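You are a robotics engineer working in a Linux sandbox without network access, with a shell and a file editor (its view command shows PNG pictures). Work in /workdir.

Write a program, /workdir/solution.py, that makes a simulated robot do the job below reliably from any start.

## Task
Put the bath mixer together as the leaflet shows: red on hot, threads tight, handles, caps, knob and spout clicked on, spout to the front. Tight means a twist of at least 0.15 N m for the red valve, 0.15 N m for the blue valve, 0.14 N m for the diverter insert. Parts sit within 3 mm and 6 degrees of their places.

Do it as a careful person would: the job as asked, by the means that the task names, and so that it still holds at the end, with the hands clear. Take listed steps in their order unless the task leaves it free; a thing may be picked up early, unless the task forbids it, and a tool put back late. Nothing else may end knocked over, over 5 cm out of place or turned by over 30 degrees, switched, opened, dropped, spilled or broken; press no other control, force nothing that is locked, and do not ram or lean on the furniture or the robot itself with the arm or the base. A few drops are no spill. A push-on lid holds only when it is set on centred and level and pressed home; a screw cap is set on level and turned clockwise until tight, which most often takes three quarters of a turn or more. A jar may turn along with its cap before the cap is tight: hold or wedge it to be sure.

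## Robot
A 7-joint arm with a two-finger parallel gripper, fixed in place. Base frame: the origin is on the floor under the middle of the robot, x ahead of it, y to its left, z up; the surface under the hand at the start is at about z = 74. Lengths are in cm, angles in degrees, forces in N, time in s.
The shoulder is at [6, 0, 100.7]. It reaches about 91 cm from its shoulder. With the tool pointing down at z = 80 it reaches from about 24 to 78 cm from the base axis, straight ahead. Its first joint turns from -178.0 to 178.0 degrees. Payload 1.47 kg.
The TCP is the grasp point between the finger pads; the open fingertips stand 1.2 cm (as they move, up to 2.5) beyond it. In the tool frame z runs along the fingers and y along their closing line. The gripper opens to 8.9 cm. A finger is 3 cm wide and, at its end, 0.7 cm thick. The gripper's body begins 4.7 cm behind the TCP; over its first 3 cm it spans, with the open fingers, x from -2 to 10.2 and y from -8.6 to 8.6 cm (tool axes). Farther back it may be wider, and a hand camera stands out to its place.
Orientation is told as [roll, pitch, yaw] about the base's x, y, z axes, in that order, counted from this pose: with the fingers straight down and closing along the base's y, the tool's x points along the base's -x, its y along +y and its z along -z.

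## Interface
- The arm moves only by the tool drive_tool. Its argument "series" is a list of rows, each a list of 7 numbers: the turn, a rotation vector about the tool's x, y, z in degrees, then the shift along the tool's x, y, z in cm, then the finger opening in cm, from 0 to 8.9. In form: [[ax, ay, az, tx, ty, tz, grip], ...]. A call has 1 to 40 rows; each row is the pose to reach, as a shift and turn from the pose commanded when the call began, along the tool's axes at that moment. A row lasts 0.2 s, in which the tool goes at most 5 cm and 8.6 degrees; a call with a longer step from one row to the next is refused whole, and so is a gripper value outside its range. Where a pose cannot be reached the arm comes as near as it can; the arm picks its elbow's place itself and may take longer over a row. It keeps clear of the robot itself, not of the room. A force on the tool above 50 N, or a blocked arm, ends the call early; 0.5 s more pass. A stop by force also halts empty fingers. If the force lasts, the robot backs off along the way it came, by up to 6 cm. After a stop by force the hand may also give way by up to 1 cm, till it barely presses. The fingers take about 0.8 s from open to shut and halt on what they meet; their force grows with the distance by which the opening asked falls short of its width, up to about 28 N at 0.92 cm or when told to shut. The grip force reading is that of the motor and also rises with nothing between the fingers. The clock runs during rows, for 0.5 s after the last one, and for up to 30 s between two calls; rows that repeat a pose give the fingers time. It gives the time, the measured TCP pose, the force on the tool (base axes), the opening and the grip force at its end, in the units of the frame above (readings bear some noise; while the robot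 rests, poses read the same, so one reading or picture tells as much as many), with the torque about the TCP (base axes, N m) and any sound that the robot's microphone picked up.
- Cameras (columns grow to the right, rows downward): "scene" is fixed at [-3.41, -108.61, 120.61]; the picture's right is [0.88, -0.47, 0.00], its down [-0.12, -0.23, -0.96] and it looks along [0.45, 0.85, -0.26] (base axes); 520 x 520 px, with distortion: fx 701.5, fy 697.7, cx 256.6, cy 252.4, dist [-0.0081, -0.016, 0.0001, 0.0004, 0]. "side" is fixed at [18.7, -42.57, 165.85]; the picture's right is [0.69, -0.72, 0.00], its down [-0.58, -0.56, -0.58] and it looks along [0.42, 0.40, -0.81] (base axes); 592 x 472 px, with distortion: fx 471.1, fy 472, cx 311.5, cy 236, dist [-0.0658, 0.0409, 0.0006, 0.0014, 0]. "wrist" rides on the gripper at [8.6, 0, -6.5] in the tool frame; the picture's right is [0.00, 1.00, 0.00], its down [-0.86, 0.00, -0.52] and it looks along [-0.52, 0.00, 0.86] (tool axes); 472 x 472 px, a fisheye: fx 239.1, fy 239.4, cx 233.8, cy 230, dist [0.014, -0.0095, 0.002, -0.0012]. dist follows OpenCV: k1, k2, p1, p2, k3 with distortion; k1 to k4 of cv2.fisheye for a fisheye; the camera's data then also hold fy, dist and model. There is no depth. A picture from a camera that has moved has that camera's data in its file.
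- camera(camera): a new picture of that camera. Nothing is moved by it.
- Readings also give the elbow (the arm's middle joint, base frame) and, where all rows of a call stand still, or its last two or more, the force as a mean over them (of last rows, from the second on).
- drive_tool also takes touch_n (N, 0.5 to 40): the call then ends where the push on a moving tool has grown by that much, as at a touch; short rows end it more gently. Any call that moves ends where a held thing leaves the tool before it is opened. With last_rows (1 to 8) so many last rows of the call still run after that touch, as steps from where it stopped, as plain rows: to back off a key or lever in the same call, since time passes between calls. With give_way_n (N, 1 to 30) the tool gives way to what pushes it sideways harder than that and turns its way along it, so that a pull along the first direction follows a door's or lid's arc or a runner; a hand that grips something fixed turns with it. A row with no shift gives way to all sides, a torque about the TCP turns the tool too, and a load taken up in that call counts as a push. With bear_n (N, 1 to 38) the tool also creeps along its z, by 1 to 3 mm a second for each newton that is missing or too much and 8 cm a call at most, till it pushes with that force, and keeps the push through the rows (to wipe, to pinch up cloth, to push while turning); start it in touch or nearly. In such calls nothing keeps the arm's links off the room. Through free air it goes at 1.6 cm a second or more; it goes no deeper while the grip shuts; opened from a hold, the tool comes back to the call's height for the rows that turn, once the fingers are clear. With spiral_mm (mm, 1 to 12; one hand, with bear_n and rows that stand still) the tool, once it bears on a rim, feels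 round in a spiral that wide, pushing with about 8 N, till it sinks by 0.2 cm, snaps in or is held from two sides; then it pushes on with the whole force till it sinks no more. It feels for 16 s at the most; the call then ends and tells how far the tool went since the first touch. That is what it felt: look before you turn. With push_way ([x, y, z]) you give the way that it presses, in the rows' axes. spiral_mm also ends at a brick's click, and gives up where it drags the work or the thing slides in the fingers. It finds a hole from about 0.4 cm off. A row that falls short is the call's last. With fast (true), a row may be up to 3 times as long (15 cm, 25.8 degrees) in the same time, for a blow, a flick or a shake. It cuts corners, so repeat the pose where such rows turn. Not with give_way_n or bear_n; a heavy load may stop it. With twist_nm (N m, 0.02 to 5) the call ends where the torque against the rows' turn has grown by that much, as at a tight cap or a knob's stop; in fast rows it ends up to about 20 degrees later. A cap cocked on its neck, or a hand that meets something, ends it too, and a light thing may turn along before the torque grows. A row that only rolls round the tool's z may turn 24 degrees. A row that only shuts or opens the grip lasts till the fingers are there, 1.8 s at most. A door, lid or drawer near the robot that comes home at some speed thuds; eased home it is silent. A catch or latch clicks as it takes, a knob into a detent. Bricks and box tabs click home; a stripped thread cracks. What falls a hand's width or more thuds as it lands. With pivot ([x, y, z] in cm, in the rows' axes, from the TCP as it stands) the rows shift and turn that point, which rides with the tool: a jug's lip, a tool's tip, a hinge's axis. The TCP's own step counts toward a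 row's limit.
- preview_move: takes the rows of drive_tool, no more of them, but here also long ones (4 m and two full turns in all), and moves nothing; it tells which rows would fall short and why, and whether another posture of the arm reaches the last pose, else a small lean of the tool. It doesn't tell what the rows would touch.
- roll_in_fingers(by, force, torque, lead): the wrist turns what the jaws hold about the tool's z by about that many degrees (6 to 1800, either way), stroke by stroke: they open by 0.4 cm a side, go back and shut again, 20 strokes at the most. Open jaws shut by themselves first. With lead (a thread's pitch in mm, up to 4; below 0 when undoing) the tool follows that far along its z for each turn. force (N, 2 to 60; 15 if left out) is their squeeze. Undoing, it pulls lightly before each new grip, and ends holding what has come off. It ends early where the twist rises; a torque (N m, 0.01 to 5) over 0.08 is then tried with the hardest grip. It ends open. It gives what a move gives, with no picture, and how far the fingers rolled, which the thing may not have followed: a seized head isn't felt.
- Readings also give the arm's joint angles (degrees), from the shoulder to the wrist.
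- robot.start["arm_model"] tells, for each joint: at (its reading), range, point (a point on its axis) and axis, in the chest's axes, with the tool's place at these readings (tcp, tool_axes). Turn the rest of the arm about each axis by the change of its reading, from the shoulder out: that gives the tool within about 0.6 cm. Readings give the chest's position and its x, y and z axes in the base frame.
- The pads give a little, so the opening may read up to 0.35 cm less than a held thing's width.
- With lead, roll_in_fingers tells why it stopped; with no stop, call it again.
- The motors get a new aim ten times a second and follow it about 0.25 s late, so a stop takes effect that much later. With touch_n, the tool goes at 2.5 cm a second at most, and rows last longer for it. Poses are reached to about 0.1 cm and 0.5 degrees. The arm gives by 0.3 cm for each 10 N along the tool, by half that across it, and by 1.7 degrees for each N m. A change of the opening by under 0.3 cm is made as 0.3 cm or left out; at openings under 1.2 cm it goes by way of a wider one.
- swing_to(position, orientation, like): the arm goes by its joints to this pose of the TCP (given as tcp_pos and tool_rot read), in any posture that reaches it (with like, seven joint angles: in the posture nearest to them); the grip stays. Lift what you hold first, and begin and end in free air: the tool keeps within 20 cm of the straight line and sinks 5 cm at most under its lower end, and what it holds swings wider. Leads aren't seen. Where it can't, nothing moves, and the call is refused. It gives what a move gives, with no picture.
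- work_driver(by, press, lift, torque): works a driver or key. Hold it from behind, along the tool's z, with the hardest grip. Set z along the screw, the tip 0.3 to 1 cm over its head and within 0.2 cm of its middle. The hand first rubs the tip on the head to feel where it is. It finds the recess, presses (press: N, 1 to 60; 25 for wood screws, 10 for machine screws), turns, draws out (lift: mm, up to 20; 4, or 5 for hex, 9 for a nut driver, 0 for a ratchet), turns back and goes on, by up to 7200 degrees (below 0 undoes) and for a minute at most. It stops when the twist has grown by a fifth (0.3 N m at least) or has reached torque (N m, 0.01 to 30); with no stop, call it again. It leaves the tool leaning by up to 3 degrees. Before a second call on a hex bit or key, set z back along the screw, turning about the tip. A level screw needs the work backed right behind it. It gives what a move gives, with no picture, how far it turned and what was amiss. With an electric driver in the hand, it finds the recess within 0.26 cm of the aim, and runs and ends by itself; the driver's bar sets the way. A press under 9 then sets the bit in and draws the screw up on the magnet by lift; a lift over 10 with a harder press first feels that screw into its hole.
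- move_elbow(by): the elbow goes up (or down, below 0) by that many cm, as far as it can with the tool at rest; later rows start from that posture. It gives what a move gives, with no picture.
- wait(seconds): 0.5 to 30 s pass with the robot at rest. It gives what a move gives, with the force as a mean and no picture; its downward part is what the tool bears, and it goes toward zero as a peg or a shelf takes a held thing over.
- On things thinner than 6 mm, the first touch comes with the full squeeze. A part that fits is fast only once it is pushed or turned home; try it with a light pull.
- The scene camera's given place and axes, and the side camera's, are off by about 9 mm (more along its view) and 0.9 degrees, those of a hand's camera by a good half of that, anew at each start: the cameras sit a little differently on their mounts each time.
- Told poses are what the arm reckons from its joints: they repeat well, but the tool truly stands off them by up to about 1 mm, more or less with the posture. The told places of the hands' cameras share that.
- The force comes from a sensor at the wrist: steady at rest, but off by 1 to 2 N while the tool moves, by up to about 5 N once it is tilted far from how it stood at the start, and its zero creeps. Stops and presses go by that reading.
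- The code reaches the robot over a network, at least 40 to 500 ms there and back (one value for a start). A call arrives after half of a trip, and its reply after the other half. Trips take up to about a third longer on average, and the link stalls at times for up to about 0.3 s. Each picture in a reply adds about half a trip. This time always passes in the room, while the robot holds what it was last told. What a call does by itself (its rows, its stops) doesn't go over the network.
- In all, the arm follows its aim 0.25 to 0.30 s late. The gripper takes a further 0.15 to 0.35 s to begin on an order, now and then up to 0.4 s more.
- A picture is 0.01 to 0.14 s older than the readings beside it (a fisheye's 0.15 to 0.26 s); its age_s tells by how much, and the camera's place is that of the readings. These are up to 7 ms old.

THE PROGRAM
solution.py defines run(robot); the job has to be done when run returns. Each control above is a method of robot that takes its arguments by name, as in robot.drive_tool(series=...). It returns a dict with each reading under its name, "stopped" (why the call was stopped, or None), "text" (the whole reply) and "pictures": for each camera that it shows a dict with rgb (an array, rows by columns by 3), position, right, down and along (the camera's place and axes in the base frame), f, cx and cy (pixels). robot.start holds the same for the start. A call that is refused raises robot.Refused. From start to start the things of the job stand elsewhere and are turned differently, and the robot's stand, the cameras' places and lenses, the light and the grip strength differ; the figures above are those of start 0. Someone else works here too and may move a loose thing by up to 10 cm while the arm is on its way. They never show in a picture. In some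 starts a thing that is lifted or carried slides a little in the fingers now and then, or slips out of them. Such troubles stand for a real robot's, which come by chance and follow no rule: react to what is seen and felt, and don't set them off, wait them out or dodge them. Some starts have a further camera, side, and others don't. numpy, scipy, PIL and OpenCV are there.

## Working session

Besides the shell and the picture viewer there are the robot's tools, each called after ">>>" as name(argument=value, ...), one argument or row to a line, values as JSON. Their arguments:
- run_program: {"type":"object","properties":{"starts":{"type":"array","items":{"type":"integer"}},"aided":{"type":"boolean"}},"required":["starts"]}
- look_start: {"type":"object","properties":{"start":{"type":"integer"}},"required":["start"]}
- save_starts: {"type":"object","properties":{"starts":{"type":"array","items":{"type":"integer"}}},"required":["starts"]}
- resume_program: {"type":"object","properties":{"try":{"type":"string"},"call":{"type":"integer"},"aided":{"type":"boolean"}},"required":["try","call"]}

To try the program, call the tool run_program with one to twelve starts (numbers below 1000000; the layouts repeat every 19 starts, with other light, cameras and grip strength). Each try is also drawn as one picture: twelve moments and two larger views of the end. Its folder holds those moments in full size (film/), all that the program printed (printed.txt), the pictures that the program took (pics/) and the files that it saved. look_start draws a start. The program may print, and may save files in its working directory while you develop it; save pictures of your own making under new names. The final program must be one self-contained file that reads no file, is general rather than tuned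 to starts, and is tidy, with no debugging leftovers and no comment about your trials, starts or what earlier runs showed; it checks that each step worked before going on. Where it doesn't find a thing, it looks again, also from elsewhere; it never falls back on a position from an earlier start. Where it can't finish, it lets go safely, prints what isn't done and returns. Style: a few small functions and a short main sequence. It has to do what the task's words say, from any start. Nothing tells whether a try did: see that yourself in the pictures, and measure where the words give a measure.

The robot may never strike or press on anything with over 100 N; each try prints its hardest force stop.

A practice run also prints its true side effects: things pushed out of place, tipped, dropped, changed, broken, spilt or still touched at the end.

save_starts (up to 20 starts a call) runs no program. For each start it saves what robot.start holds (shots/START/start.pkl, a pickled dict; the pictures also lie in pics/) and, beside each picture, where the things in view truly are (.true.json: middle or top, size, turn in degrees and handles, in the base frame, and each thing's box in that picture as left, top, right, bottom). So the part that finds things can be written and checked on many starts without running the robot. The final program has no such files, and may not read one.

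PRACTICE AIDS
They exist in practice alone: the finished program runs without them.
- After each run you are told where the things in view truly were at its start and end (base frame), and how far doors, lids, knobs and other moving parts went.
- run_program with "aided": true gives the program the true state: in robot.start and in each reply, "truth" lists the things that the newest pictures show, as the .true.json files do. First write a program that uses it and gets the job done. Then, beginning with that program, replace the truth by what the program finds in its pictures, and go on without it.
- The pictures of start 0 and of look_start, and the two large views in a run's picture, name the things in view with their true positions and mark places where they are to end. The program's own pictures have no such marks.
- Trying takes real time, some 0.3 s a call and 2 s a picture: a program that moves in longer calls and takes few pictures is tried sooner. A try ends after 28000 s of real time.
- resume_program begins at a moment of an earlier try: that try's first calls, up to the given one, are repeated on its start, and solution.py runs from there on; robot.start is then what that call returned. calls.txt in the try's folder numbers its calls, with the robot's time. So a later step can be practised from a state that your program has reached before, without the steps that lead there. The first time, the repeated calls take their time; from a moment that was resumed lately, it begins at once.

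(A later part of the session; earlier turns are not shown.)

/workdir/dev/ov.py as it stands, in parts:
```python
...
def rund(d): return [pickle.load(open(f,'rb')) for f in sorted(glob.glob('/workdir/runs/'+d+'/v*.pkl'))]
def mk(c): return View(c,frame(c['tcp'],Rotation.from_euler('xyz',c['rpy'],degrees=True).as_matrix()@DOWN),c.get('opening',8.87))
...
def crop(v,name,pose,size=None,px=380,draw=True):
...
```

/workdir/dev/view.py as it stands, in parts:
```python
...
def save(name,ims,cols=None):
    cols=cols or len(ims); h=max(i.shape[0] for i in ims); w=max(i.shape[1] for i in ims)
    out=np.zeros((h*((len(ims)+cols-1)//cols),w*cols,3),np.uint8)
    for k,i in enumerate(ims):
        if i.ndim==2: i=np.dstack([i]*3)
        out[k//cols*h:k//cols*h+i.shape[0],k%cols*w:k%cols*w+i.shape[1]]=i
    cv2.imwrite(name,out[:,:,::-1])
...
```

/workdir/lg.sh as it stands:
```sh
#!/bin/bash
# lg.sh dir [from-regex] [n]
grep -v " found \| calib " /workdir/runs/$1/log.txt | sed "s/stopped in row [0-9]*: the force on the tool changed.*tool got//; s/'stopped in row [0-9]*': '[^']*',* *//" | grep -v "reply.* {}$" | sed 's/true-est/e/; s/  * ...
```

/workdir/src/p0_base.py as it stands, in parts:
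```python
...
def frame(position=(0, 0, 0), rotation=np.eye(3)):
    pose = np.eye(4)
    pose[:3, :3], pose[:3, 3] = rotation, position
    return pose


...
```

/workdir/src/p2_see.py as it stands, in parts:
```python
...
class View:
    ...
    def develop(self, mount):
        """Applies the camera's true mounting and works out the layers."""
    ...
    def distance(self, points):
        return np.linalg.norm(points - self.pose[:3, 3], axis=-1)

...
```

>>> run_program(
  starts=[19,21,22,24,26,27,29,32,33,35,36,37],
  aided=true,
)

```text
start 19: the program ran to its end; ended at 983 s after 452 calls; force stops 0; side effects: none; picture: runs/021_start19/film.png
truly, at the start (base frame, cm): chrome shroud middle [73.5, 36.2, 75.1], turned 170.0 degrees; chrome shroud middle [65.9, 29.4, 75.1], turned -47.0 degrees; spout ring middle [41.1, 30.5, 74.5], turned -169.0 degrees; red valve middle [48.6, 27.7, 75.2], turned 149.0 degrees; blue valve middle [46.9, -7.7, 75.2], turned -137.0 degrees; red cross handle middle [47.4, -33.0, 75.3], turned 48.0 degrees; blue cross handle middle [64.7, -34.5, 75.3], turned -135.0 degrees; red index cap middle [53.6, -4.8, 74.8], turned -36.0 degrees; blue index cap middle [54.7, -20.6, 74.8], turned -38.0 degrees; diverter insert middle [64.5, -14.7, 75.2], turned 154.0 degrees; diverter knob middle [45.6, 37.8, 75.2], turned 153.0 degrees; swan spout middle [66.1, -23.4, 80.5], turned -103.0 degrees; spout holder middle [66.3, -23.5, 76.9], turned -103.0 degrees
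truly, at the end (base frame, cm): chrome shroud middle [62.0, -8.5, 83.9], turned 148.0 degrees; chrome shroud middle [62.1, 6.5, 83.9], turned -45.0 degrees; spout ring middle [62.1, -0.9, 82.3], turned -123.0 degrees; red valve middle [62.0, 6.5, 83.9], turned -165.0 degrees; blue valve middle [62.0, -8.5, 83.9], turned 157.0 degrees; red cross handle middle [62.0, 6.5, 86.5], turned 91.0 degrees; blue cross handle middle [62.0, -8.5, 86.5], turned -180.0 degrees; red index cap middle [62.0, 6.5, 88.2], turned 172.0 degrees; blue index cap middle [62.0, -8.5, 88.1], turned -51.0 degrees; diverter insert middle [66.6, -1.0, 83.6], turned -119.0 degrees; diverter knob middle [66.6, -1.0, 85.6], turned 150.0 degrees; swan spout middle [58.0, -1.1, 86.5], turned -89.0 degrees; valve holder middle [59.0, 19.0, 75.2], turned -90.0 degrees; leaflet middle [88.5, 5.1, 87.3], turned -84.0 degrees; spout holder middle [66.2, -23.5, 76.9], turned -104.0 degrees
blue valve: it is not where it was seen
insert: the fingers did not get it
blue handle: it slipped out of the fingers

start 21: the program ran to its end; ended at 715 s after 270 calls; force stops 0; side effects: none; picture: runs/021_start21/film.png
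truly, at the start (base frame, cm): chrome shroud middle [43.3, 3.0, 75.1], turned -140.0 degrees; chrome shroud middle [74.2, -8.2, 75.1], turned 85.0 degrees; spout ring middle [40.8, -16.8, 74.5], turned 48.0 degrees; red valve middle [73.4, -17.0, 75.2], turned 158.0 degrees; blue valve middle [46.4, 17.7, 75.2], turned -63.0 degrees; red cross handle middle [48.3, -39.3, 75.3], turned -95.0 degrees; blue cross handle middle [60.2, -43.5, 75.3], turned -29.0 degrees; red index cap middle [52.8, -8.1, 74.8], turned 14.0 degrees; blue index cap middle [52.1, -14.1, 74.8], turned -98.0 degrees; diverter insert middle [61.2, 31.7, 75.2], turned -178.0 degrees; diverter knob middle [60.3, 15.3, 75.2], turned -35.0 degrees; swan spout middle [47.2, -28.4, 80.5], turned -113.0 degrees; valve holder middle [59.0, 9.0, 75.2], turned -90.0 degrees; spout holder middle [47.3, -28.5, 76.9], turned -113.0 degrees
truly, at the end (base frame, cm): 
solution.py:838: UserWarning: Gimbal lock detected. Setting third angle to zero since it is not possible to uniquely determine all angles.
  travel(self.arm, goal, self.cloud(), self.load if self.arm.held else [])
red handle: it slipped out of the fingers
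red handle: it is not where it was seen
red handle: it is not where it was seen
red handle: it is not where it was seen
Not done: red handle and what follows it

start 22: the program ran to its end; ended at 936 s after 460 calls; force stops 0; side effects: none; picture: runs/021_start22/film.png
truly, at the start (base frame, cm): chrome shroud middle [40.3, 34.6, 75.1], turned -114.0 degrees; chrome shroud middle [42.9, 0.9, 75.1], turned 144.0 degrees; spout ring middle [76.0, -11.8, 74.5], turned -92.0 degrees; red valve middle [56.2, 8.8, 75.2], turned -136.0 degrees; blue valve middle [39.8, 12.6, 75.2], turned -166.0 degrees; red cross handle middle [49.4, -25.8, 75.3], turned -74.0 degrees; blue cross handle middle [69.1, -29.5, 75.3], turned -69.0 degrees; red index cap middle [57.2, -5.1, 74.8], turned -70.0 degrees; blue index cap middle [58.4, -15.5, 74.8], turned 84.0 degrees; diverter insert middle [76.0, 16.5, 75.2], turned -115.0 degrees; diverter knob middle [63.8, 29.0, 75.2], turned -79.0 degrees; swan spout middle [69.1, -20.1, 80.5], turned -92.0 degrees
truly, at the end (base frame, cm): chrome shroud middle [67.0, -8.5, 83.9], turned -129.0 degrees; chrome shroud middle [67.1, 6.5, 83.9], turned 144.0 degrees; spout ring middle [67.1, -1.0, 82.3], turned 29.0 degrees; red valve middle [67.0, 6.5, 83.9], turned -180.0 degrees; blue valve middle [67.0, -8.5, 83.9], turned 164.0 degrees; red cross handle middle [67.0, 6.5, 86.5], turned 0.0 degrees; blue cross handle middle [67.0, -8.5, 86.5], turned 0.0 degrees; red index cap middle [67.0, 6.5, 88.1], turned -112.0 degrees; blue index cap middle [67.0, -8.5, 88.1], turned 84.0 degrees; diverter insert middle [71.6, -1.0, 83.6], turned -168.0 degrees; diverter knob middle [71.6, -1.0, 85.6], turned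 -78.0 degrees; swan spout middle [46.9, -28.4, 75.4], turned 40.0 degrees; valve holder middle [65.7, 21.1, 75.2], turned -87.0 degrees
red cap: it is not where it was seen
spout: it did not click
spout: it was not found
spout: it was not found
spout: it was not found
Not done: spout and what follows it

start 24: the program ran to its end; ended at 984 s after 493 calls; force stops 0; side effects: none; picture: runs/021_start24/film.png
truly, at the start (base frame, cm): chrome shroud middle [39.6, 4.6, 75.1], turned -176.0 degrees; chrome shroud middle [66.4, 45.2, 75.1], turned -179.0 degrees; spout ring middle [72.2, 7.4, 74.5], turned -160.0 degrees; red valve middle [37.7, 19.3, 75.2], turned 14.0 degrees; blue valve middle [59.1, 26.6, 75.2], turned 65.0 degrees; red cross handle middle [52.2, -27.4, 75.3], turned -53.0 degrees; blue cross handle middle [69.7, -31.4, 75.3], turned -34.0 degrees; red index cap middle [47.1, -1.6, 74.8], turned 89.0 degrees; blue index cap middle [39.5, -11.2, 74.8], turned 79.0 degrees; diverter insert middle [47.7, 7.9, 75.2], turned 147.0 degrees; diverter knob middle [60.4, 34.8, 75.2], turned 20.0 degrees; swan spout middle [65.8, -21.2, 80.5], turned -89.0 degrees; valve holder middle [59.0, 19.0, 75.2], turned -90.0 degrees
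truly, at the end (base frame, cm): chrome shroud middle [62.0, 6.6, 83.9], turned -170.0 degrees; chrome shroud middle [62.0, -8.5, 83.9], turned 154.0 degrees; spout ring middle [62.0, -0.9, 82.3], turned -118.0 degrees; red valve middle [62.0, 6.5, 83.9], turned -180.0 degrees; blue valve middle [62.0, -8.5, 83.9], turned -150.0 degrees; red cross handle middle [62.0, 6.5, 86.5], turned 0.0 degrees; blue cross handle middle [62.0, -8.5, 86.5], turned -90.0 degrees; red index cap middle [62.0, 6.5, 88.1], turned 78.0 degrees; blue index cap middle [62.0, -8.5, 88.1], turned 79.0 degrees; diverter insert middle [66.6, -1.0, 83.6], turned 122.0 degrees; diverter knob middle [66.6, -1.0, 85.6], turned 20.0 degrees; swan spout middle [37.6, 5.6, 75.4], turned -38.0 degrees; valve holder middle [59.0, 19.0, 75.2], turned -90.0 degrees
blue shroud: it slipped out of the fingers
blue shroud: it slipped out of the fingers
spout: it did not click
spout: it was not found
spout: it was not found
spout: it was not found
Not done: spout and what follows it

start 26: the program ran to its end; ended at 890 s after 388 calls; force stops 0; side effects: none; picture: runs/021_start26/film.png
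truly, at the start (base frame, cm): chrome shroud middle [52.8, -2.0, 75.1], turned 177.0 degrees; chrome shroud middle [64.9, 22.7, 75.1], turned -52.0 degrees; spout ring middle [80.3, 5.1, 74.5], turned 26.0 degrees; red valve middle [45.2, -0.6, 75.2], turned -178.0 degrees; blue valve middle [58.2, 25.8, 75.2], turned 136.0 degrees; red cross handle middle [44.4, -29.4, 75.3], turned -49.0 degrees; blue cross handle middle [79.6, -33.6, 75.3], turned -38.0 degrees; red index cap middle [57.8, -9.5, 74.8], turned 124.0 degrees; blue index cap middle [58.3, -14.6, 74.8], turned 124.0 degrees; diverter insert middle [50.4, -11.3, 75.2], turned -30.0 degrees; diverter knob middle [60.1, 36.5, 75.2], turned -131.0 degrees; swan spout middle [65.7, -26.0, 80.5], turned -83.0 degrees; valve holder middle [64.0, 14.0, 75.2], turned -90.0 degrees; spout holder middle [65.9, -26.0, 76.9], turned -83.0 degrees
truly, at the end (base frame, cm): chrome shroud middle [67.0, -13.4, 83.9], turned 152.0 degrees; chrome shroud middle [67.1, 1.5, 83.9], turned -46.0 degrees; spout ring middle [67.0, -6.1, 82.3], turned -151.0 degrees; red valve middle [67.0, 1.5, 83.9], turned 166.0 degrees; blue valve middle [67.0, -13.5, 83.9], turned 165.0 degrees; red cross handle middle [67.0, 1.5, 86.5], turned 0.0 degrees; blue cross handle middle [67.0, -13.5, 86.5], turned -82.0 degrees; red index cap middle [67.0, 1.5, 88.2], turned -147.0 degrees; blue index cap middle [67.0, -13.5, 88.1], turned 154.0 degrees; diverter insert middle [71.6, -6.0, 83.6], turned 74.0 degrees; diverter knob middle [71.6, -6.0, 85.6], turned -130.0 degrees; swan spout middle [63.0, -6.0, 86.5], turned -90.0 degrees; spout holder middle [65.8, -25.9, 76.9], turned -83.0 degrees; valve holder middle [64.0, 14.0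, 75.2], turned -90.0 degrees; leaflet middle [95.6, -0.4, 87.3], turned -91.0 degrees
red shroud: it slipped out of the fingers

start 27: the program ran to its end; ended at 868 s after 322 calls; force stops 0; side effects: none; picture: runs/021_start27/film.png
truly, at the start (base frame, cm): chrome shroud middle [66.4, 16.6, 75.1], turned 164.0 degrees; chrome shroud middle [57.3, 21.6, 75.1], turned -129.0 degrees; spout ring middle [78.8, -12.5, 74.5], turned -161.0 degrees; red valve middle [77.6, 6.1, 75.2], turned 42.0 degrees; blue valve middle [47.5, 21.3, 75.2], turned -62.0 degrees; red cross handle middle [58.5, -43.2, 75.3], turned -90.0 degrees; blue cross handle middle [78.1, -36.1, 75.3], turned -92.0 degrees; red index cap middle [53.9, -19.0, 74.8], turned -87.0 degrees; blue index cap middle [48.8, -22.6, 74.8], turned 18.0 degrees; diverter insert middle [49.9, -5.1, 75.2], turned 60.0 degrees; diverter knob middle [54.2, 32.0, 75.2], turned -70.0 degrees; swan spout middle [65.6, -30.5, 80.5], turned -102.0 degrees
truly, at the end (base frame, cm): chrome shroud middle [67.1, -18.4, 83.9], turned 90.0 degrees; chrome shroud middle [67.0, -3.4, 83.9], turned -133.0 degrees; spout ring middle [43.6, -15.0, 74.5], turned 169.0 degrees; red valve middle [67.0, -3.5, 83.9], turned -133.0 degrees; blue valve middle [67.0, -18.5, 83.9], turned 168.0 degrees; red cross handle middle [67.0, -3.5, 86.6], turned -90.0 degrees; blue cross handle middle [78.1, -36.1, 75.3], turned -92.0 degrees; red index cap middle [53.9, -19.0, 74.8], turned -87.0 degrees; blue index cap middle [48.8, -22.6, 74.8], turned 18.0 degrees; diverter insert middle [71.6, -11.0, 83.6], turned -177.0 degrees; diverter knob middle [54.2, 32.0, 75.2], turned -70.0 degrees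; swan spout middle [65.6, -30.5, 80.5], turned -102.0 degrees; valve holder middle [64.0, 9.0, 75.2], turned -90.0 degrees
blue valve: it is not where it was seen
red handle: it did not click
red handle: it was not found
red handle: it was not found
red handle: it was not found
Not done: red handle and what follows it

start 29: the program ran to its end; ended at 918 s after 436 calls; force stops 0; side effects: none; picture: runs/021_start29/film.png
truly, at the start (base frame, cm): chrome shroud middle [44.0, 10.3, 75.1], turned 152.0 degrees; chrome shroud middle [68.3, 27.9, 75.1], turned -8.0 degrees; spout ring middle [44.4, 16.9, 74.5], turned -96.0 degrees; red valve middle [53.2, -6.9, 75.2], turned 154.0 degrees; blue valve middle [51.4, 32.2, 75.2], turned 171.0 degrees; red cross handle middle [41.2, -28.0, 75.3], turned -77.0 degrees; blue cross handle middle [64.3, -35.6, 75.3], turned 148.0 degrees; red index cap middle [50.3, 2.7, 74.8], turned -57.0 degrees; blue index cap middle [47.1, -10.8, 74.8], turned -90.0 degrees; diverter insert middle [59.0, 39.1, 75.2], turned -108.0 degrees; diverter knob middle [59.0, 48.4, 75.2], turned -138.0 degrees; swan spout middle [57.9, -18.6, 80.5], turned -96.0 degrees; valve holder middle [59.0, 19.0, 75.2], turned -90.0 degrees
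truly, at the end (base frame, cm): chrome shroud middle [62.1, 6.5, 83.9], turned 152.0 degrees; chrome shroud middle [62.0, -8.5, 83.9], turned -24.0 degrees; spout ring middle [62.0, -1.1, 82.3], turned -51.0 degrees; red valve middle [62.0, 6.5, 83.9], turned 163.0 degrees; blue valve middle [62.0, -8.5, 83.9], turned 167.0 degrees; red cross handle middle [62.0, 6.5, 86.5], turned 0.0 degrees; blue cross handle middle [62.0, -8.5, 86.5], turned 89.0 degrees; red index cap middle [62.0, 6.5, 88.2], turned -102.0 degrees; blue index cap middle [62.0, -8.5, 88.1], turned -89.0 degrees; diverter insert middle [66.6, -1.0, 83.6], turned -176.0 degrees; diverter knob middle [66.6, -1.0, 85.6], turned -143.0 degrees; swan spout middle [35.8, 7.7, 75.4], turned -15.0 degrees; valve holder middle [59.0, 19.0, 75.2], turned -90.0 degrees
spout: it did not click
spout: it was not found
spout: it was not found
spout: it was not found
Not done: spout and what follows it

start 32: the program ran to its end; ended at 979 s after 481 calls; force stops 0; side effects: none; picture: runs/021_start32/film.png
truly, at the start (base frame, cm): chrome shroud middle [74.8, 28.8, 75.1], turned 47.0 degrees; chrome shroud middle [55.9, 32.9, 75.1], turned -172.0 degrees; spout ring middle [45.2, -0.1, 74.5], turned -143.0 degrees; red valve middle [71.0, -1.1, 75.2], turned 71.0 degrees; blue valve middle [74.4, 18.2, 75.2], turned 98.0 degrees; red cross handle middle [49.2, -17.6, 75.3], turned -80.0 degrees; blue cross handle middle [69.7, -29.7, 75.3], turned 153.0 degrees; red index cap middle [52.8, 8.7, 74.8], turned -30.0 degrees; blue index cap middle [48.6, -9.7, 74.8], turned 77.0 degrees; diverter knob middle [42.7, 36.6, 75.2], turned -70.0 degrees; swan spout middle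 [67.7, -14.7, 80.5], turned -57.0 degrees; valve holder middle [59.0, 24.0, 75.2], turned -90.0 degrees
truly, at the end (base frame, cm): chrome shroud middle [62.1, 11.5, 83.9], turned 47.0 degrees; chrome shroud middle [62.1, -3.4, 83.9], turned -171.0 degrees; spout ring middle [62.1, 4.0, 82.3], turned -98.0 degrees; red valve middle [62.0, 11.5, 83.9], turned -167.0 degrees; blue valve middle [62.0, -3.5, 83.9], turned -138.0 degrees; red cross handle middle [62.0, 11.5, 86.5], turned -90.0 degrees; blue cross handle middle [62.0, -3.5, 86.5], turned 91.0 degrees; red index cap middle [62.0, 11.5, 88.1], turned -90.0 degrees; blue index cap middle [62.0, -3.5, 88.2], turned 78.0 degrees; diverter insert middle [66.6, 4.0, 83.6], turned -132.0 degrees; diverter knob middle [66.6, 4.0, 85.6], turned -78.0 degrees; swan spout middle [35.1, -1.5, 75.4], turned 76.0 degrees; spout holder middle [67.9, -14.7, 76.9], turned -57.0 degrees
insert: it is not where it was seen
spout: it did not click
spout: it was not found
spout: it was not found
spout: it was not found
Not done: spout and what follows it

start 33: the program ran to its end; ended at 873 s after 306 calls; force stops 0; side effects: none; picture: runs/021_start33/film.png
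truly, at the start (base frame, cm): chrome shroud middle [40.6, 10.8, 75.1], turned 7.0 degrees; chrome shroud middle [49.8, 18.4, 75.1], turned 178.0 degrees; spout ring middle [63.1, 50.9, 74.5], turned 125.0 degrees; red valve middle [76.9, 13.4, 75.2], turned -175.0 degrees; blue valve middle [46.3, 2.8, 75.2], turned 79.0 degrees; red cross handle middle [49.7, -17.6, 75.3], turned -56.0 degrees; blue cross handle middle [72.7, -21.9, 75.3], turned -66.0 degrees; red index cap middle [53.3, 5.0, 74.8], turned 32.0 degrees; blue index cap middle [50.3, -4.1, 74.8], turned -140.0 degrees; diverter insert middle [68.9, 38.1, 75.2], turned 119.0 degrees; diverter knob middle [49.0, 40.7, 75.2], turned 64.0 degrees; swan spout middle [66.6, -10.0, 80.5], turned -85.0 degrees; valve holder middle [59.0, 29.0, 75.2], turned -90.0 degrees
truly, at the end (base frame, cm): chrome shroud middle [62.0, 1.5, 83.9], turned 7.0 degrees; chrome shroud middle [62.1, 16.5, 83.9], turned 179.0 degrees; spout ring middle [63.1, 50.9, 74.5], turned 125.0 degrees; red valve middle [62.0, 16.5, 83.9], turned -175.0 degrees; blue valve middle [62.0, 1.5, 83.9], turned -135.0 degrees; red cross handle middle [62.0, 16.5, 86.6], turned 1.0 degrees; blue cross handle middle [72.7, -21.9, 75.3], turned -66.0 degrees; red index cap middle [53.3, 5.0, 74.8], turned 32.0 degrees; blue index cap middle [50.3, -4.1, 74.8], turned -140.0 degrees; diverter insert middle [66.6, 9.0, 83.6], turned 113.0 degrees; diverter knob middle [49.0, 40.7, 75.2], turned 64.0 degrees; swan spout middle [66.6, -10.0, 80.5], turned -85.0 degrees; spout holder middle [66.7, -10.0, 76.9], turned -85.0 degrees
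red handle: it did not click
red handle: it was not found
red handle: it was not found
red handle: it was not found
Not done: red handle and what follows it

start 35: the program ran to its end; ended at 832 s after 315 calls; force stops 0; side effects: none; picture: runs/021_start35/film.png
truly, at the start (base frame, cm): chrome shroud middle [76.2, 21.4, 75.1], turned -116.0 degrees; chrome shroud middle [51.2, 14.9, 75.1], turned 0.0 degrees; spout ring middle [32.2, 17.3, 74.5], turned 109.0 degrees; red valve middle [41.4, 10.4, 75.2], turned -7.0 degrees; blue valve middle [43.4, 40.0, 75.2], turned -39.0 degrees; red cross handle middle [44.3, -11.3, 75.3], turned -108.0 degrees; blue cross handle middle [69.4, -26.8, 75.3], turned -109.0 degrees; red index cap middle [48.9, 5.4, 74.8], turned -107.0 degrees; blue index cap middle [46.2, -1.2, 74.8], turned -3.0 degrees; diverter insert middle [72.1, 8.5, 75.2], turned 122.0 degrees; diverter knob middle [66.3, 58.7, 75.2], turned -30.0 degrees; swan spout middle [65.7, -10.5, 80.5], turned -71.0 degrees; spout holder middle [65.9, -10.4, 76.9], turned -71.0 degrees
truly, at the end (base frame, cm): chrome shroud middle [62.0, 1.5, 83.9], turned -176.0 degrees; chrome shroud middle [62.0, 16.5, 83.9], turned -17.0 degrees; spout ring middle [32.2, 17.3, 74.5], turned 109.0 degrees; red valve middle [62.0, 16.5, 83.9], turned -165.0 degrees; blue valve middle [62.0, 1.5, 83.9], turned 180.0 degrees; red cross handle middle [61.6, 24.5, 75.7], turned -118.0 degrees; blue cross handle middle [69.4, -26.8, 75.3], turned -109.0 degrees; red index cap middle [48.9, 5.4, 74.8], turned -107.0 degrees; blue index cap middle [46.2, -1.2, 74.8], turned -3.0 degrees; diverter insert middle [66.6, 9.0, 83.6], turned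 149.0 degrees; diverter knob middle [66.3, 58.7, 75.2], turned -30.0 degrees; swan spout middle [65.7, -10.5, 80.5], turned -71.0 degrees; valve holder middle [59.0, 29.0, 75.2], turned -90.0 degrees
red shroud: it slipped out of the fingers
red handle: it slipped out of the fingers
red handle: it did not click
red handle: the hand cannot get at it
red handle: the hand cannot get at it
Not done: red handle and what follows it

start 36: the program ran to its end; ended at 870 s after 388 calls; force stops 0; side effects: none; picture: runs/021_start36/film.png
truly, at the start (base frame, cm): chrome shroud middle [44.6, 16.2, 75.1], turned -144.0 degrees; chrome shroud middle [55.0, 31.3, 75.1], turned 3.0 degrees; spout ring middle [81.0, 18.4, 74.5], turned -48.0 degrees; red valve middle [51.2, 4.1, 75.2], turned -9.0 degrees; blue valve middle [63.5, 28.3, 75.2], turned 150.0 degrees; red cross handle middle [52.6, -35.4, 75.3], turned -15.0 degrees; blue cross handle middle [67.3, -27.6, 75.3], turned -37.0 degrees; red index cap middle [50.5, -2.6, 74.8], turned -84.0 degrees; blue index cap middle [53.6, -13.7, 74.8], turned -92.0 degrees; diverter insert middle [71.8, -1.5, 75.2], turned 75.0 degrees; diverter knob middle [69.4, 28.8, 75.2], turned -88.0 degrees; swan spout middle [64.0, -18.5, 80.5], turned -89.0 degrees; spout holder middle [64.2, -18.5, 76.9], turned -89.0 degrees; valve holder middle [59.0, 19.0, 75.2], turned -90.0 degrees
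truly, at the end (base frame, cm): chrome shroud middle [62.0, 6.5, 83.9], turned -144.0 degrees; chrome shroud middle [62.1, -8.5, 83.9], turned -12.0 degrees; spout ring middle [62.0, -1.0, 82.3], turned 163.0 degrees; red valve middle [62.0, 6.5, 83.9], turned 178.0 degrees; blue valve middle [62.0, -8.5, 83.9], turned 143.0 degrees; red cross handle middle [62.0, 6.5, 86.5], turned 0.0 degrees; blue cross handle middle [62.0, -8.5, 86.5], turned 0.0 degrees; red index cap middle [62.0, 6.5, 88.1], turned -129.0 degrees; blue index cap middle [62.0, -8.5, 88.1], turned 58.0 degrees; diverter insert middle [66.6, -1.0, 83.6], turned 125.0 degrees; diverter knob middle [66.6, -1.0, 85.6], turned -88.0 degrees; swan spout middle [58.0, -1.0, 86.5], turned -90.0 degrees; spout holder middle [64.2, -18.4, 76.9], turned -89.0 degrees; valve holder middle [59.0, 19.0, 75.2], turned -90.0 degrees; leaflet middle [91.0, -10.3, 87.3], turned -74.0 degrees
spout: it is not where it was seen

start 37: the program ran to its end; ended at 1021 s after 420 calls; force stops 1, the hardest at 52 N; side effects: none; picture: runs/021_start37/film.png
truly, at the start (base frame, cm): chrome shroud middle [46.4, 12.2, 75.1], turned -149.0 degrees; chrome shroud middle [65.5, 36.8, 75.1], turned -113.0 degrees; spout ring middle [77.8, 8.8, 74.5], turned 147.0 degrees; red valve middle [44.4, 33.3, 75.2], turned -127.0 degrees; blue valve middle [38.4, 13.7, 75.2], turned -16.0 degrees; red cross handle middle [47.5, -20.3, 75.3], turned -116.0 degrees; blue cross handle middle [69.8, -19.6, 75.3], turned 9.0 degrees; red index cap middle [53.3, 12.6, 74.8], turned -101.0 degrees; blue index cap middle [48.6, -2.8, 74.8], turned -121.0 degrees; diverter insert middle [44.9, 45.2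, 75.2], turned -11.0 degrees; diverter knob middle [56.3, 36.4, 75.2], turned 123.0 degrees; swan spout middle [58.3, -9.7, 80.5], turned -88.0 degrees
truly, at the end (base frame, cm): chrome shroud middle [62.0, 16.5, 83.9], turned -134.0 degrees; chrome shroud middle [62.0, 1.5, 83.9], turned -165.0 degrees; spout ring middle [62.1, 8.9, 82.3], turned 58.0 degrees; red valve middle [62.0, 16.5, 83.9], turned -156.0 degrees; blue valve middle [62.0, 1.5, 83.9], turned -180.0 degrees; red cross handle middle [62.0, 16.5, 86.5], turned -89.0 degrees; blue cross handle middle [62.0, 1.5, 86.5], turned 1.0 degrees; red index cap middle [62.0, 16.5, 88.2], turned 109.0 degrees; blue index cap middle [62.0, 1.5, 88.1], turned -121.0 degrees; diverter insert middle [66.6, 9.0, 83.6], turned 164.0 degrees; diverter knob middle [66.6, 9.0, 85.6], turned 139.0 degrees; swan spout middle [40.1, 19.7, 75.4], turned -88.0 degrees; spout holder middle [58.5, -9.7, 76.9], turned -88.0 degrees
spout: it did not click
spout: it was not found
spout: it was not found
spout: it was not found
Not done: spout and what follows it
```

```bash
cd /workdir; for s in 22 24 29 32 37 19 36 26; do echo "--- $s"; ./lg.sh 021_start$s "===== spout" 22 | awk '/!!!!/{print; exit}1' | grep -v "^[0-9/]* spot"; done
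```

```text
--- 22
358/792 ===== spout
358/792 plan 0.65 [ 66.11 -20.09 85.7 ] yaw 180 lean 0 roll 0 open 3.6 -> [65.54 -1.1 91.8 ] yaw 0 lean 0 roll 0
367/807 gripped v78 o 2.0 e [ 0.06 0.12 -0.01] tilt 1 yaw -92.0 
372/816 above v79 o 2.0 e [-0.14 0.02 -0. ] tilt 0 yaw 91.0 
374/818 touched v80 o 2.0 e [-0.05 0.06 -0.02] tilt 0 yaw 90.0 from goal [-0. 0.03 -0.38]
380/827 top -0.84 0
381/829 press 12 -5.37 0
382/832 press 22 -9.22 0
383/834 press 32 -9.23 0
384/836 press 40 -9.23 0
385/836 NEW PLACE swan spout [46.9, -28.4, 75.4] tilt 96
385/836 true [([46.9, -28.4, 75.4], 40.0, 96)]
386/837 !!!! it did not click
--- 24
389/836 ===== spout
389/836 plan 0.01 [ 68.23 -21.13 85.7 ] yaw 3 lean 0 roll 0 open 3.6 -> [60.42 -0.95 91.8 ] yaw 0 lean 0 roll 0
397/847 gripped v87 o 2.0 e [ 0.16 -0.05 0.01] tilt 0 yaw -90.0 
402/854 above v88 o 2.0 e [ 0.28 -0.01 -0.17] tilt 3 yaw -90.0 
405/856 touched v89 o 2.0 e [ 0.28 -0.07 -0.16] tilt 3 yaw -90.0 from goal [-0.01 -0.12 1.65]
406/874 reply [60.8, -1.22, 93.25] [0.8, 2.8, 5.6] 2.0 {'the tool went since the first touch': [0.33, -0.21, -0.19]}
407/874 spiralled v90 o 2.0 e [ 0.45 -0.11 -0.23] tilt 7 yaw -87.0 from goal [ 0.52 -0.17 1.5 ]
408/876 reply [60.78, -1.24, 93.25] [-0.3, 0.8, -0.2] 2.96 {'heard': 'thud'}
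412/882 top -0.77 0
413/885 press 12 -5.32 0
414/888 press 22 -9.19 0
415/889 press 32 -9.22 0
416/891 press 40 -9.23 0
417/891 NEW PLACE swan spout [37.6, 5.6, 75.4] tilt 96
417/891 true [([37.6, 5.6, 75.4], -38.0, 96)]
418/892 !!!! it did not click
--- 29
332/754 ===== spout
332/754 plan 0.0 [ 60.46 -18.78 85.7 ] yaw -8 lean 0 roll 0 open 3.6 -> [60.58 -0.98 91.8 ] yaw 0 lean 0 roll 0
341/765 gripped v72 o 2.0 e [-0.08 -0.09 0. ] tilt 0 yaw -98.0 
346/773 above v73 o 2.0 e [ 0.13 -0.03 -0.22] tilt 3 yaw -90.0 
349/776 touched v74 o 2.0 e [ 0.17 -0.08 -0.16] tilt 2 yaw -90.0 from goal [ 0.05 -0.04 1.66]
350/794 reply [60.78, -1.3, 93.18] [0.7, 1.3, 4.4] 2.0 {'the tool went since the first touch': [0.21, -0.3, -0.22]}
351/794 spiralled v75 o 2.0 e [ 0.53 -0.11 -0.26] tilt 10 yaw -89.0 from goal [ 0.37 -0.25 1.41]
356/802 top -0.85 0
357/805 press 12 -5.35 0
358/807 press 22 -9.24 0
359/809 press 32 -9.25 0
360/811 press 40 -9.26 0
361/811 NEW PLACE swan spout [35.8, 7.7, 75.4] tilt 95
361/811 true [([35.8, 7.7, 75.4], -15.0, 95)]
362/813 !!!! it did not click
--- 32
379/840 ===== spout
379/840 plan 0.43 [ 65.45 -16.18 85.7 ] yaw 213 lean 0 roll 0 open 3.6 -> [60.56 4.05 91.8 ] yaw -0 lean 0 roll 0
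388/853 gripped v84 o 2.0 e [ 0.03 0.08 -0. ] tilt 1 yaw -57.0 
393/862 above v85 o 2.0 e [-0.02 -0.05 0.03] tilt 1 yaw 90.0 
395/864 touched v86 o 2.0 e [-0. -0.04 0.02] tilt 1 yaw 90.0 from goal [ 0.04 -0.01 -0.42]
401/873 top -0.77 0
402/876 press 12 -5.3 0
403/878 press 22 -9.21 0
404/880 press 32 -9.2 0
405/882 press 40 -9.22 0
406/882 NEW PLACE swan spout [35.1, -1.5, 75.4] tilt 96
406/882 true [([35.1, -1.5, 75.4], 76.0, 96)]
407/883 !!!! it did not click
--- 37
315/842 ===== spout
315/842 plan 0.0 [60.77 -9.73 85.7 ] yaw 0 lean 0 roll 0 open 3.6 -> [60.48 8.92 91.8 ] yaw 0 lean 0 roll 0
324/857 gripped v69 o 2.01 e [0.08 0.07 0.01] tilt 0 yaw -88.0 
329/866 above v70 o 2.01 e [ 0.25 -0.01 -0.2 ] tilt 3 yaw -91.0 
332/870 touched v71 o 2.01 e [ 0.18 0.02 -0.1 ] tilt 3 yaw -90.0 from goal [0.06 0.08 1.62]
333/888 reply [60.79, 8.66, 93.24] [-0.1, 1.8, 6.5] 2.01 {'the tool went since the first touch': [0.25, -0.35, -0.22]}
334/888 spiralled v72 o 2.01 e [ 0.65 -0.05 -0.29] tilt 9 yaw -87.0 from goal [ 0.41 -0.14 1.42]
339/897 top -0.77 0
340/900 press 12 -5.32 0
341/903 press 22 -9.2 0
342/905 press 32 -9.2 0
343/907 press 40 -9.21 0
344/907 NEW PLACE swan spout [40.1, 19.7, 75.4] tilt 96
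344/907 true [([40.1, 19.7, 75.4], -88.0, 96)]
345/909 !!!! it did not click
--- 19
422/944 ===== spout
422/944 plan 0.0 [ 68.49 -23.89 85.7 ] yaw -11 lean 0 roll 0 open 3.6 -> [60.44 -0.95 91.8 ] yaw 0 lean 0 roll 0
430/954 gripped v99 o 2.0 e [0.27 0.02 0. ] tilt 1 yaw -106.0 
435/960 above v100 o 2.0 e [0.28 0.12 0.06] tilt 1 yaw -91.0 
439/965 touched v101 o 2.0 e [0.17 0.03 0.07] tilt 1 yaw -90.0 from goal [-0.02 -0.1 0.03]
446/975 top -0.35 0
447/976 reply [59.65, -0.93, 94.05] [-0.5, -0.5, 1.6] 0.0 {'heard': 'snap'}
447/976 press 12 -0.38 1
448/976 true [([58.0, -1.1, 86.5], -89.0, 0)]
--- 36
330/784 ===== spout
330/784 plan 0.66 [ 60.86 -18.38 85.7 ] yaw 179 lean 0 roll 0 open 3.6 -> [60.44 -0.98 91.8 ] yaw 0 lean 0 roll 0
334/793 !!!! it is not where it was seen
--- 26
355/848 ===== spout
355/848 plan 0.03 [ 68.08 -25.71 85.7 ] yaw 9 lean 0 roll 0 open 3.6 -> [65.45 -6.06 91.8 ] yaw 0 lean 0 roll 0
364/860 gripped v82 o 1.99 e [0.27 0.07 0. ] tilt 0 yaw -83.0 
369/866 above v83 o 1.99 e [0.27 0.08 0.03] tilt 0 yaw -90.0 
374/872 touched v84 o 1.99 e [0.17 0.02 0.05] tilt 1 yaw -90.0 from goal [-0.03 0.04 0.05]
381/882 top -0.38 0
382/884 reply [64.57, -6.07, 93.99] [-0.7, 0.3, 2.8] 0.0 {'heard': 'snap'}
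382/884 press 12 -0.44 1
383/884 true [([63.0, -6.0, 86.5], -90.0, 0)]
```

```bash
cd /workdir; for s in 27 33 35 21; do echo "--- $s"; ./lg.sh 021_start$s "===== red handle" 34 ; done; echo; ./lg.sh 021_start26 "===== blue handle" 14
```

```text
--- 27
214/681 ===== red handle
214/681 plan 1.02 [ 58.47 -43.17 76.91] yaw -45 lean 0 roll 0 open 6.3 -> [67.01 -3.49 88.23] yaw -45 lean 0 roll 0
219/688 spot v49 0.76 moved [-0.03 0.04 0. ] e [ 0.06 -0.07 0. ] tilt 0 yaw -90.0
222/693 spot v50 0.71 moved [-0.04 0.01 0. ] e [ 0.1 -0.08 0. ] tilt 0 yaw -90.0
224/696 gripped v51 o 4.73 e [ 0.08 -0.09 -0. ] tilt 0 yaw -90.0 
229/705 above v52 o 4.73 e [ 0.07 -0.14 0.04] tilt 0 yaw -90.0 
232/709 touched v53 o 4.73 e [ 0.08 -0.12 -0. ] tilt 0 yaw -90.0 from goal [0.01 0.12 1.28]
233/713 reply [66.94, -3.4, 88.24] [0.5, -0.1, 0.8] 4.73 stopped in row 3: it sank and bears again, or is held from two sides; {'the tool went since the first touch': [-0.12, 0.01, -1.29]}
234/713 spiralled v54 o 4.73 e [ 0.08 -0.13 -0.01] tilt 0 yaw -90.0 from goal [-0.1 0.14 -0.01]
241/726 top 0.15 0
242/728 press 12 0.15 0
243/730 press 22 0.15 0
244/732 press 32 0.15 0
245/734 press 40 0.13 0
246/734 true [([67.0, -3.5, 86.6], -90.0, 0)]
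247/737 !!!! it did not click
272/775 !!!! it was not found
296/815 !!!! it was not found
320/856 !!!! it was not found
--- 33
199/680 ===== red handle
199/680 plan 1.0 [ 49.5 -17.67 76.91] yaw -11 lean 0 roll 0 open 6.3 -> [61.84 16.47 88.23] yaw 45 lean 0 roll 0
204/687 spot v42 0.78 moved [0.01 0.11 0. ] e [ 0.19 -0.04 0. ] tilt 0 yaw -56.0
207/692 spot v43 0.73 moved [-0. -0.01 0. ] e [ 0.19 -0.03 0. ] tilt 0 yaw -56.0
209/695 gripped v44 o 4.72 e [ 0.19 -0.13 0. ] tilt 0 yaw -55.0 
214/705 above v45 o 4.72 e [0.14 0.15 0.03] tilt 0 yaw 1.0 
218/711 touched v46 o 4.72 e [0.23 0.13 0.01] tilt 0 yaw 1.0 from goal [ 0.03 -0. 1.27]
219/715 reply [61.79, 16.44, 88.27] [0.3, -0.4, 0.0] 4.72 stopped in row 3: it sank and bears again, or is held from two sides; {'the tool went since the first touch': [-0.07, -0.03, -1.27]}
220/715 spiralled v47 o 4.72 e [0.21 0.16 0. ] tilt 0 yaw 1.0 from goal [-0.06 -0.04 -0.02]
226/728 top 0.16 0
227/729 press 12 0.16 0
228/731 press 22 0.16 0
229/733 press 32 0.16 0
230/736 press 40 0.14 0
231/736 true [([62.0, 16.5, 86.6], 1.0, 0)]
232/738 !!!! it did not click
256/775 !!!! it was not found
280/818 !!!! it was not found
304/861 !!!! it was not found
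--- 35
199/632 ===== red handle
199/632 plan 1.05 [ 44.37 -11.32 76.91] yaw 27 lean 0 roll 0 open 6.3 -> [62. 16.5 88.23] yaw 45 lean 0 roll 0
204/639 spot v45 0.75 moved [-0.08 -0.04 0. ] e [0.01 0.06 0. ] tilt 0 yaw -108.0
207/643 spot v46 0.74 moved [0.05 0.01 0. ] e [-0.04 0.05 0. ] tilt 0 yaw -108.0
209/646 gripped v47 o 4.72 e [-0.02 0.03 0. ] tilt 1 yaw -108.0 
211/650 !!!! it slipped out of the fingers
217/658 NEW PLACE red cross handle [51.3, -17.7, 75.3] tilt 180
235/683 plan 1.01 [ 51.36 -17.71 76.91] yaw -2 lean 0 roll 0 open 6.3 -> [62. 16.5 88.23] yaw 45 lean 0 roll 0
238/693 spot v55 0.43 moved [0.43 0. 0. ] e [-0.48 0.01 0. ] tilt 180 yaw 134.0
241/698 spot v56 0.28 moved [ 0.03 -0.04 0. ] e [-0.51 0.04 0. ] tilt 180 yaw 134.0
243/701 gripped v57 o 4.72 e [-0.51 0. 0. ] tilt 180 yaw 136.0 
248/708 above v58 o 4.72 e [-0.4 -0.34 -0.01] tilt 180 yaw -179.0 
251/712 touched v59 o 4.72 e [-0.27 -0.16 0.39] tilt 167 yaw -180.0 from goal [-0.02 -0.13 1.39]
252/718 reply [62.53, 16.87, 88.25] [0.0, 0.2, -0.6] 4.72 stopped in row 3: it sank and bears again, or is held from two sides; {'the tool went since the first touch': [0.42, 0.38, -1.26]}
253/718 spiralled v60 o 4.72 e [-0.05 0.03 0.82] tilt 150 yaw 177.0 from goal [ 0.58 0.38 -0.04]
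258/729 top -0.85 0
259/730 press 12 -0.95 0
260/732 press 22 -0.95 0
261/734 press 32 -0.95 0
262/736 press 40 -0.96 0
263/736 NEW PLACE red cross handle [61.6, 24.5, 75.7] tilt 25
263/736 true [([61.6, 24.5, 75.7], -118.0, 25)]
264/739 !!!! it did not click
288/773 !!!! the hand cannot get at it
312/815 !!!! the hand cannot get at it
--- 21
168/563 ===== red handle
168/563 plan 1.02 [ 48.31 -39.25 76.91] yaw -50 lean 0 roll 0 open 6.3 -> [61.96 -3.55 88.23] yaw -45 lean 0 roll 0
172/568 spot v39 0.79 moved [ 0.1 -0.15 0. ] e [-0.1 0.1 0. ] tilt 0 yaw -95.0
175/573 spot v40 0.69 moved [-0.07 -0.09 0. ] e [-0.04 0.19 0. ] tilt 0 yaw -95.0
177/576 gripped v41 o 4.72 e [-0.03 0.11 0. ] tilt 0 yaw -94.0 
179/580 reply [48.42, -39.46, 90.96] [0.2, 0.1, -0.1] 2.88 stopped in row 5: the held thing left the tool; the commanded pose is {'heard': 'thud'}
179/580 !!!! it slipped out of the fingers
203/610 plan 1.02 [ 40.47 -54.7 76.91] yaw -53 lean 0 roll 0 open 6.3 -> [61.96 -3.55 88.23] yaw -45 lean 0 roll 0
208/624 spot v49 0.38 moved [-0. -0.83 0. ] 
208/624 !!!! it is not where it was seen
233/654 plan 1.02 [ 40.46 -54.76 76.91] yaw -55 lean 0 roll 0 open 6.3 -> [61.96 -3.55 88.23] yaw -45 lean 0 roll 0
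238/666 spot v57 0.42 moved [ 0.06 -0.91 0. ] 
238/666 !!!! it is not where it was seen
263/698 plan 1.02 [ 40.44 -54.71 76.91] yaw -55 lean 0 roll 0 open 6.3 -> [61.96 -3.55 88.23] yaw -45 lean 0 roll 0
268/710 spot v65 0.43 moved [ 0.01 -0.92 0. ] 
268/710 !!!! it is not where it was seen

231/647 ===== blue handle
231/647 plan 4.63 [ 78.85 -33.81 77.05] yaw 6 lean 30 roll 0 open 6.3 -> [ 66.48 -13.09 88.37] yaw -45 lean 30 roll 0
234/652 spot v53 0.71 moved [-0.16 -0.07 0. ] e [0.25 0.2 0. ] tilt 0 yaw -38.0
237/656 spot v54 0.76 moved [0.05 0.09 0. ] e [0.2 0.12 0. ] tilt 0 yaw -38.0
239/658 gripped v55 o 4.73 e [0.1 0.08 0. ] tilt 0 yaw -39.0 
245/666 above v56 o 4.73 e [ 0.07 -0.07 -0.02] tilt 1 yaw -90.0 
248/669 touched v57 o 4.68 e [ 0.06 -0.01 -0.01] tilt 0 yaw -90.0 from goal [-0.02 0.08 1.09]
249/688 reply [66.39, -12.96, 88.32] [17.5, -0.2, 2.8] 4.73 {'the tool went since the first touch': [-0.09, 0.04, -0.06]}
250/688 spiralled v58 o 4.73 e [ 0.13 -0.04 0. ] tilt 0 yaw -91.0 from goal [-0.06 0.07 -0.02]
258/701 top 0.17 0
259/702 press 12 0.17 0
260/704 press 22 0.17 0
261/706 reply [66.98, -13.58, 90.29] [-1.3, 0.7, 1.6] 0.0 {'heard': 'snap'}
261/706 press 32 0.06 1
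```

```bash
cd /workdir/dev; export OMP_NUM_THREADS=1; python3 - <<'E'
from ov import *
def load(d,ids):
    C=rund(d); m=C[-1]['mount']; return [mk(C[i]).develop(m) for i in ids],C
V,C=load('021_start21',[49,48,47,42,43])
ims=[v.picture['rgb'] for v in V[:1]]+[crop(V[0],'red handle',C[49]['known']['red handle'],size=12,px=472,draw=False)]
V,C=load('021_start35',[55,63,64,65,66])
ims+=[crop(V[0],'red handle',C[55]['known']['red handle'],size=12,px=472,draw=False)]
print(len(C),[ (i,c['tcp']) for i,c in enumerate(C) if i>60])
V=[mk(c).develop(C[-1]['mount']) for c in C[61:68]]
p=frame((61.6,24.5,74.5)); V=sorted(V,key=lambda v:v.distance(p[:3,3]))
ims+=[crop(v,'red handle',p,size=18,px=472,draw=False) for v in V[:3]]
save('/tmp/a.png',ims,3)
E
```

```text
75 [(61, [45.98, 27.98, 96.98]), (62, [66.01, 33.02, 97.01]), (63, [72.0, 11.02, 97.03]), (64, [47.98, 0.0, 97.01]), (65, [72.05, -11.02, 97.03]), (66, [66.98, -33.01, 96.99]), (67, [46.01, -27.99, 97.0]), (68, [46.04, -27.97, 97.03]), (69, [67.02, -32.99, 97.05]), (70, [72.03, -10.96, 96.98]), (71, [48.03, -0.0, 97.01]), (72, [72.01, 10.98, 97.02]), (73, [66.02, 32.99, 97.02]), (74, [46.01, 28.03, 97.05])]
```

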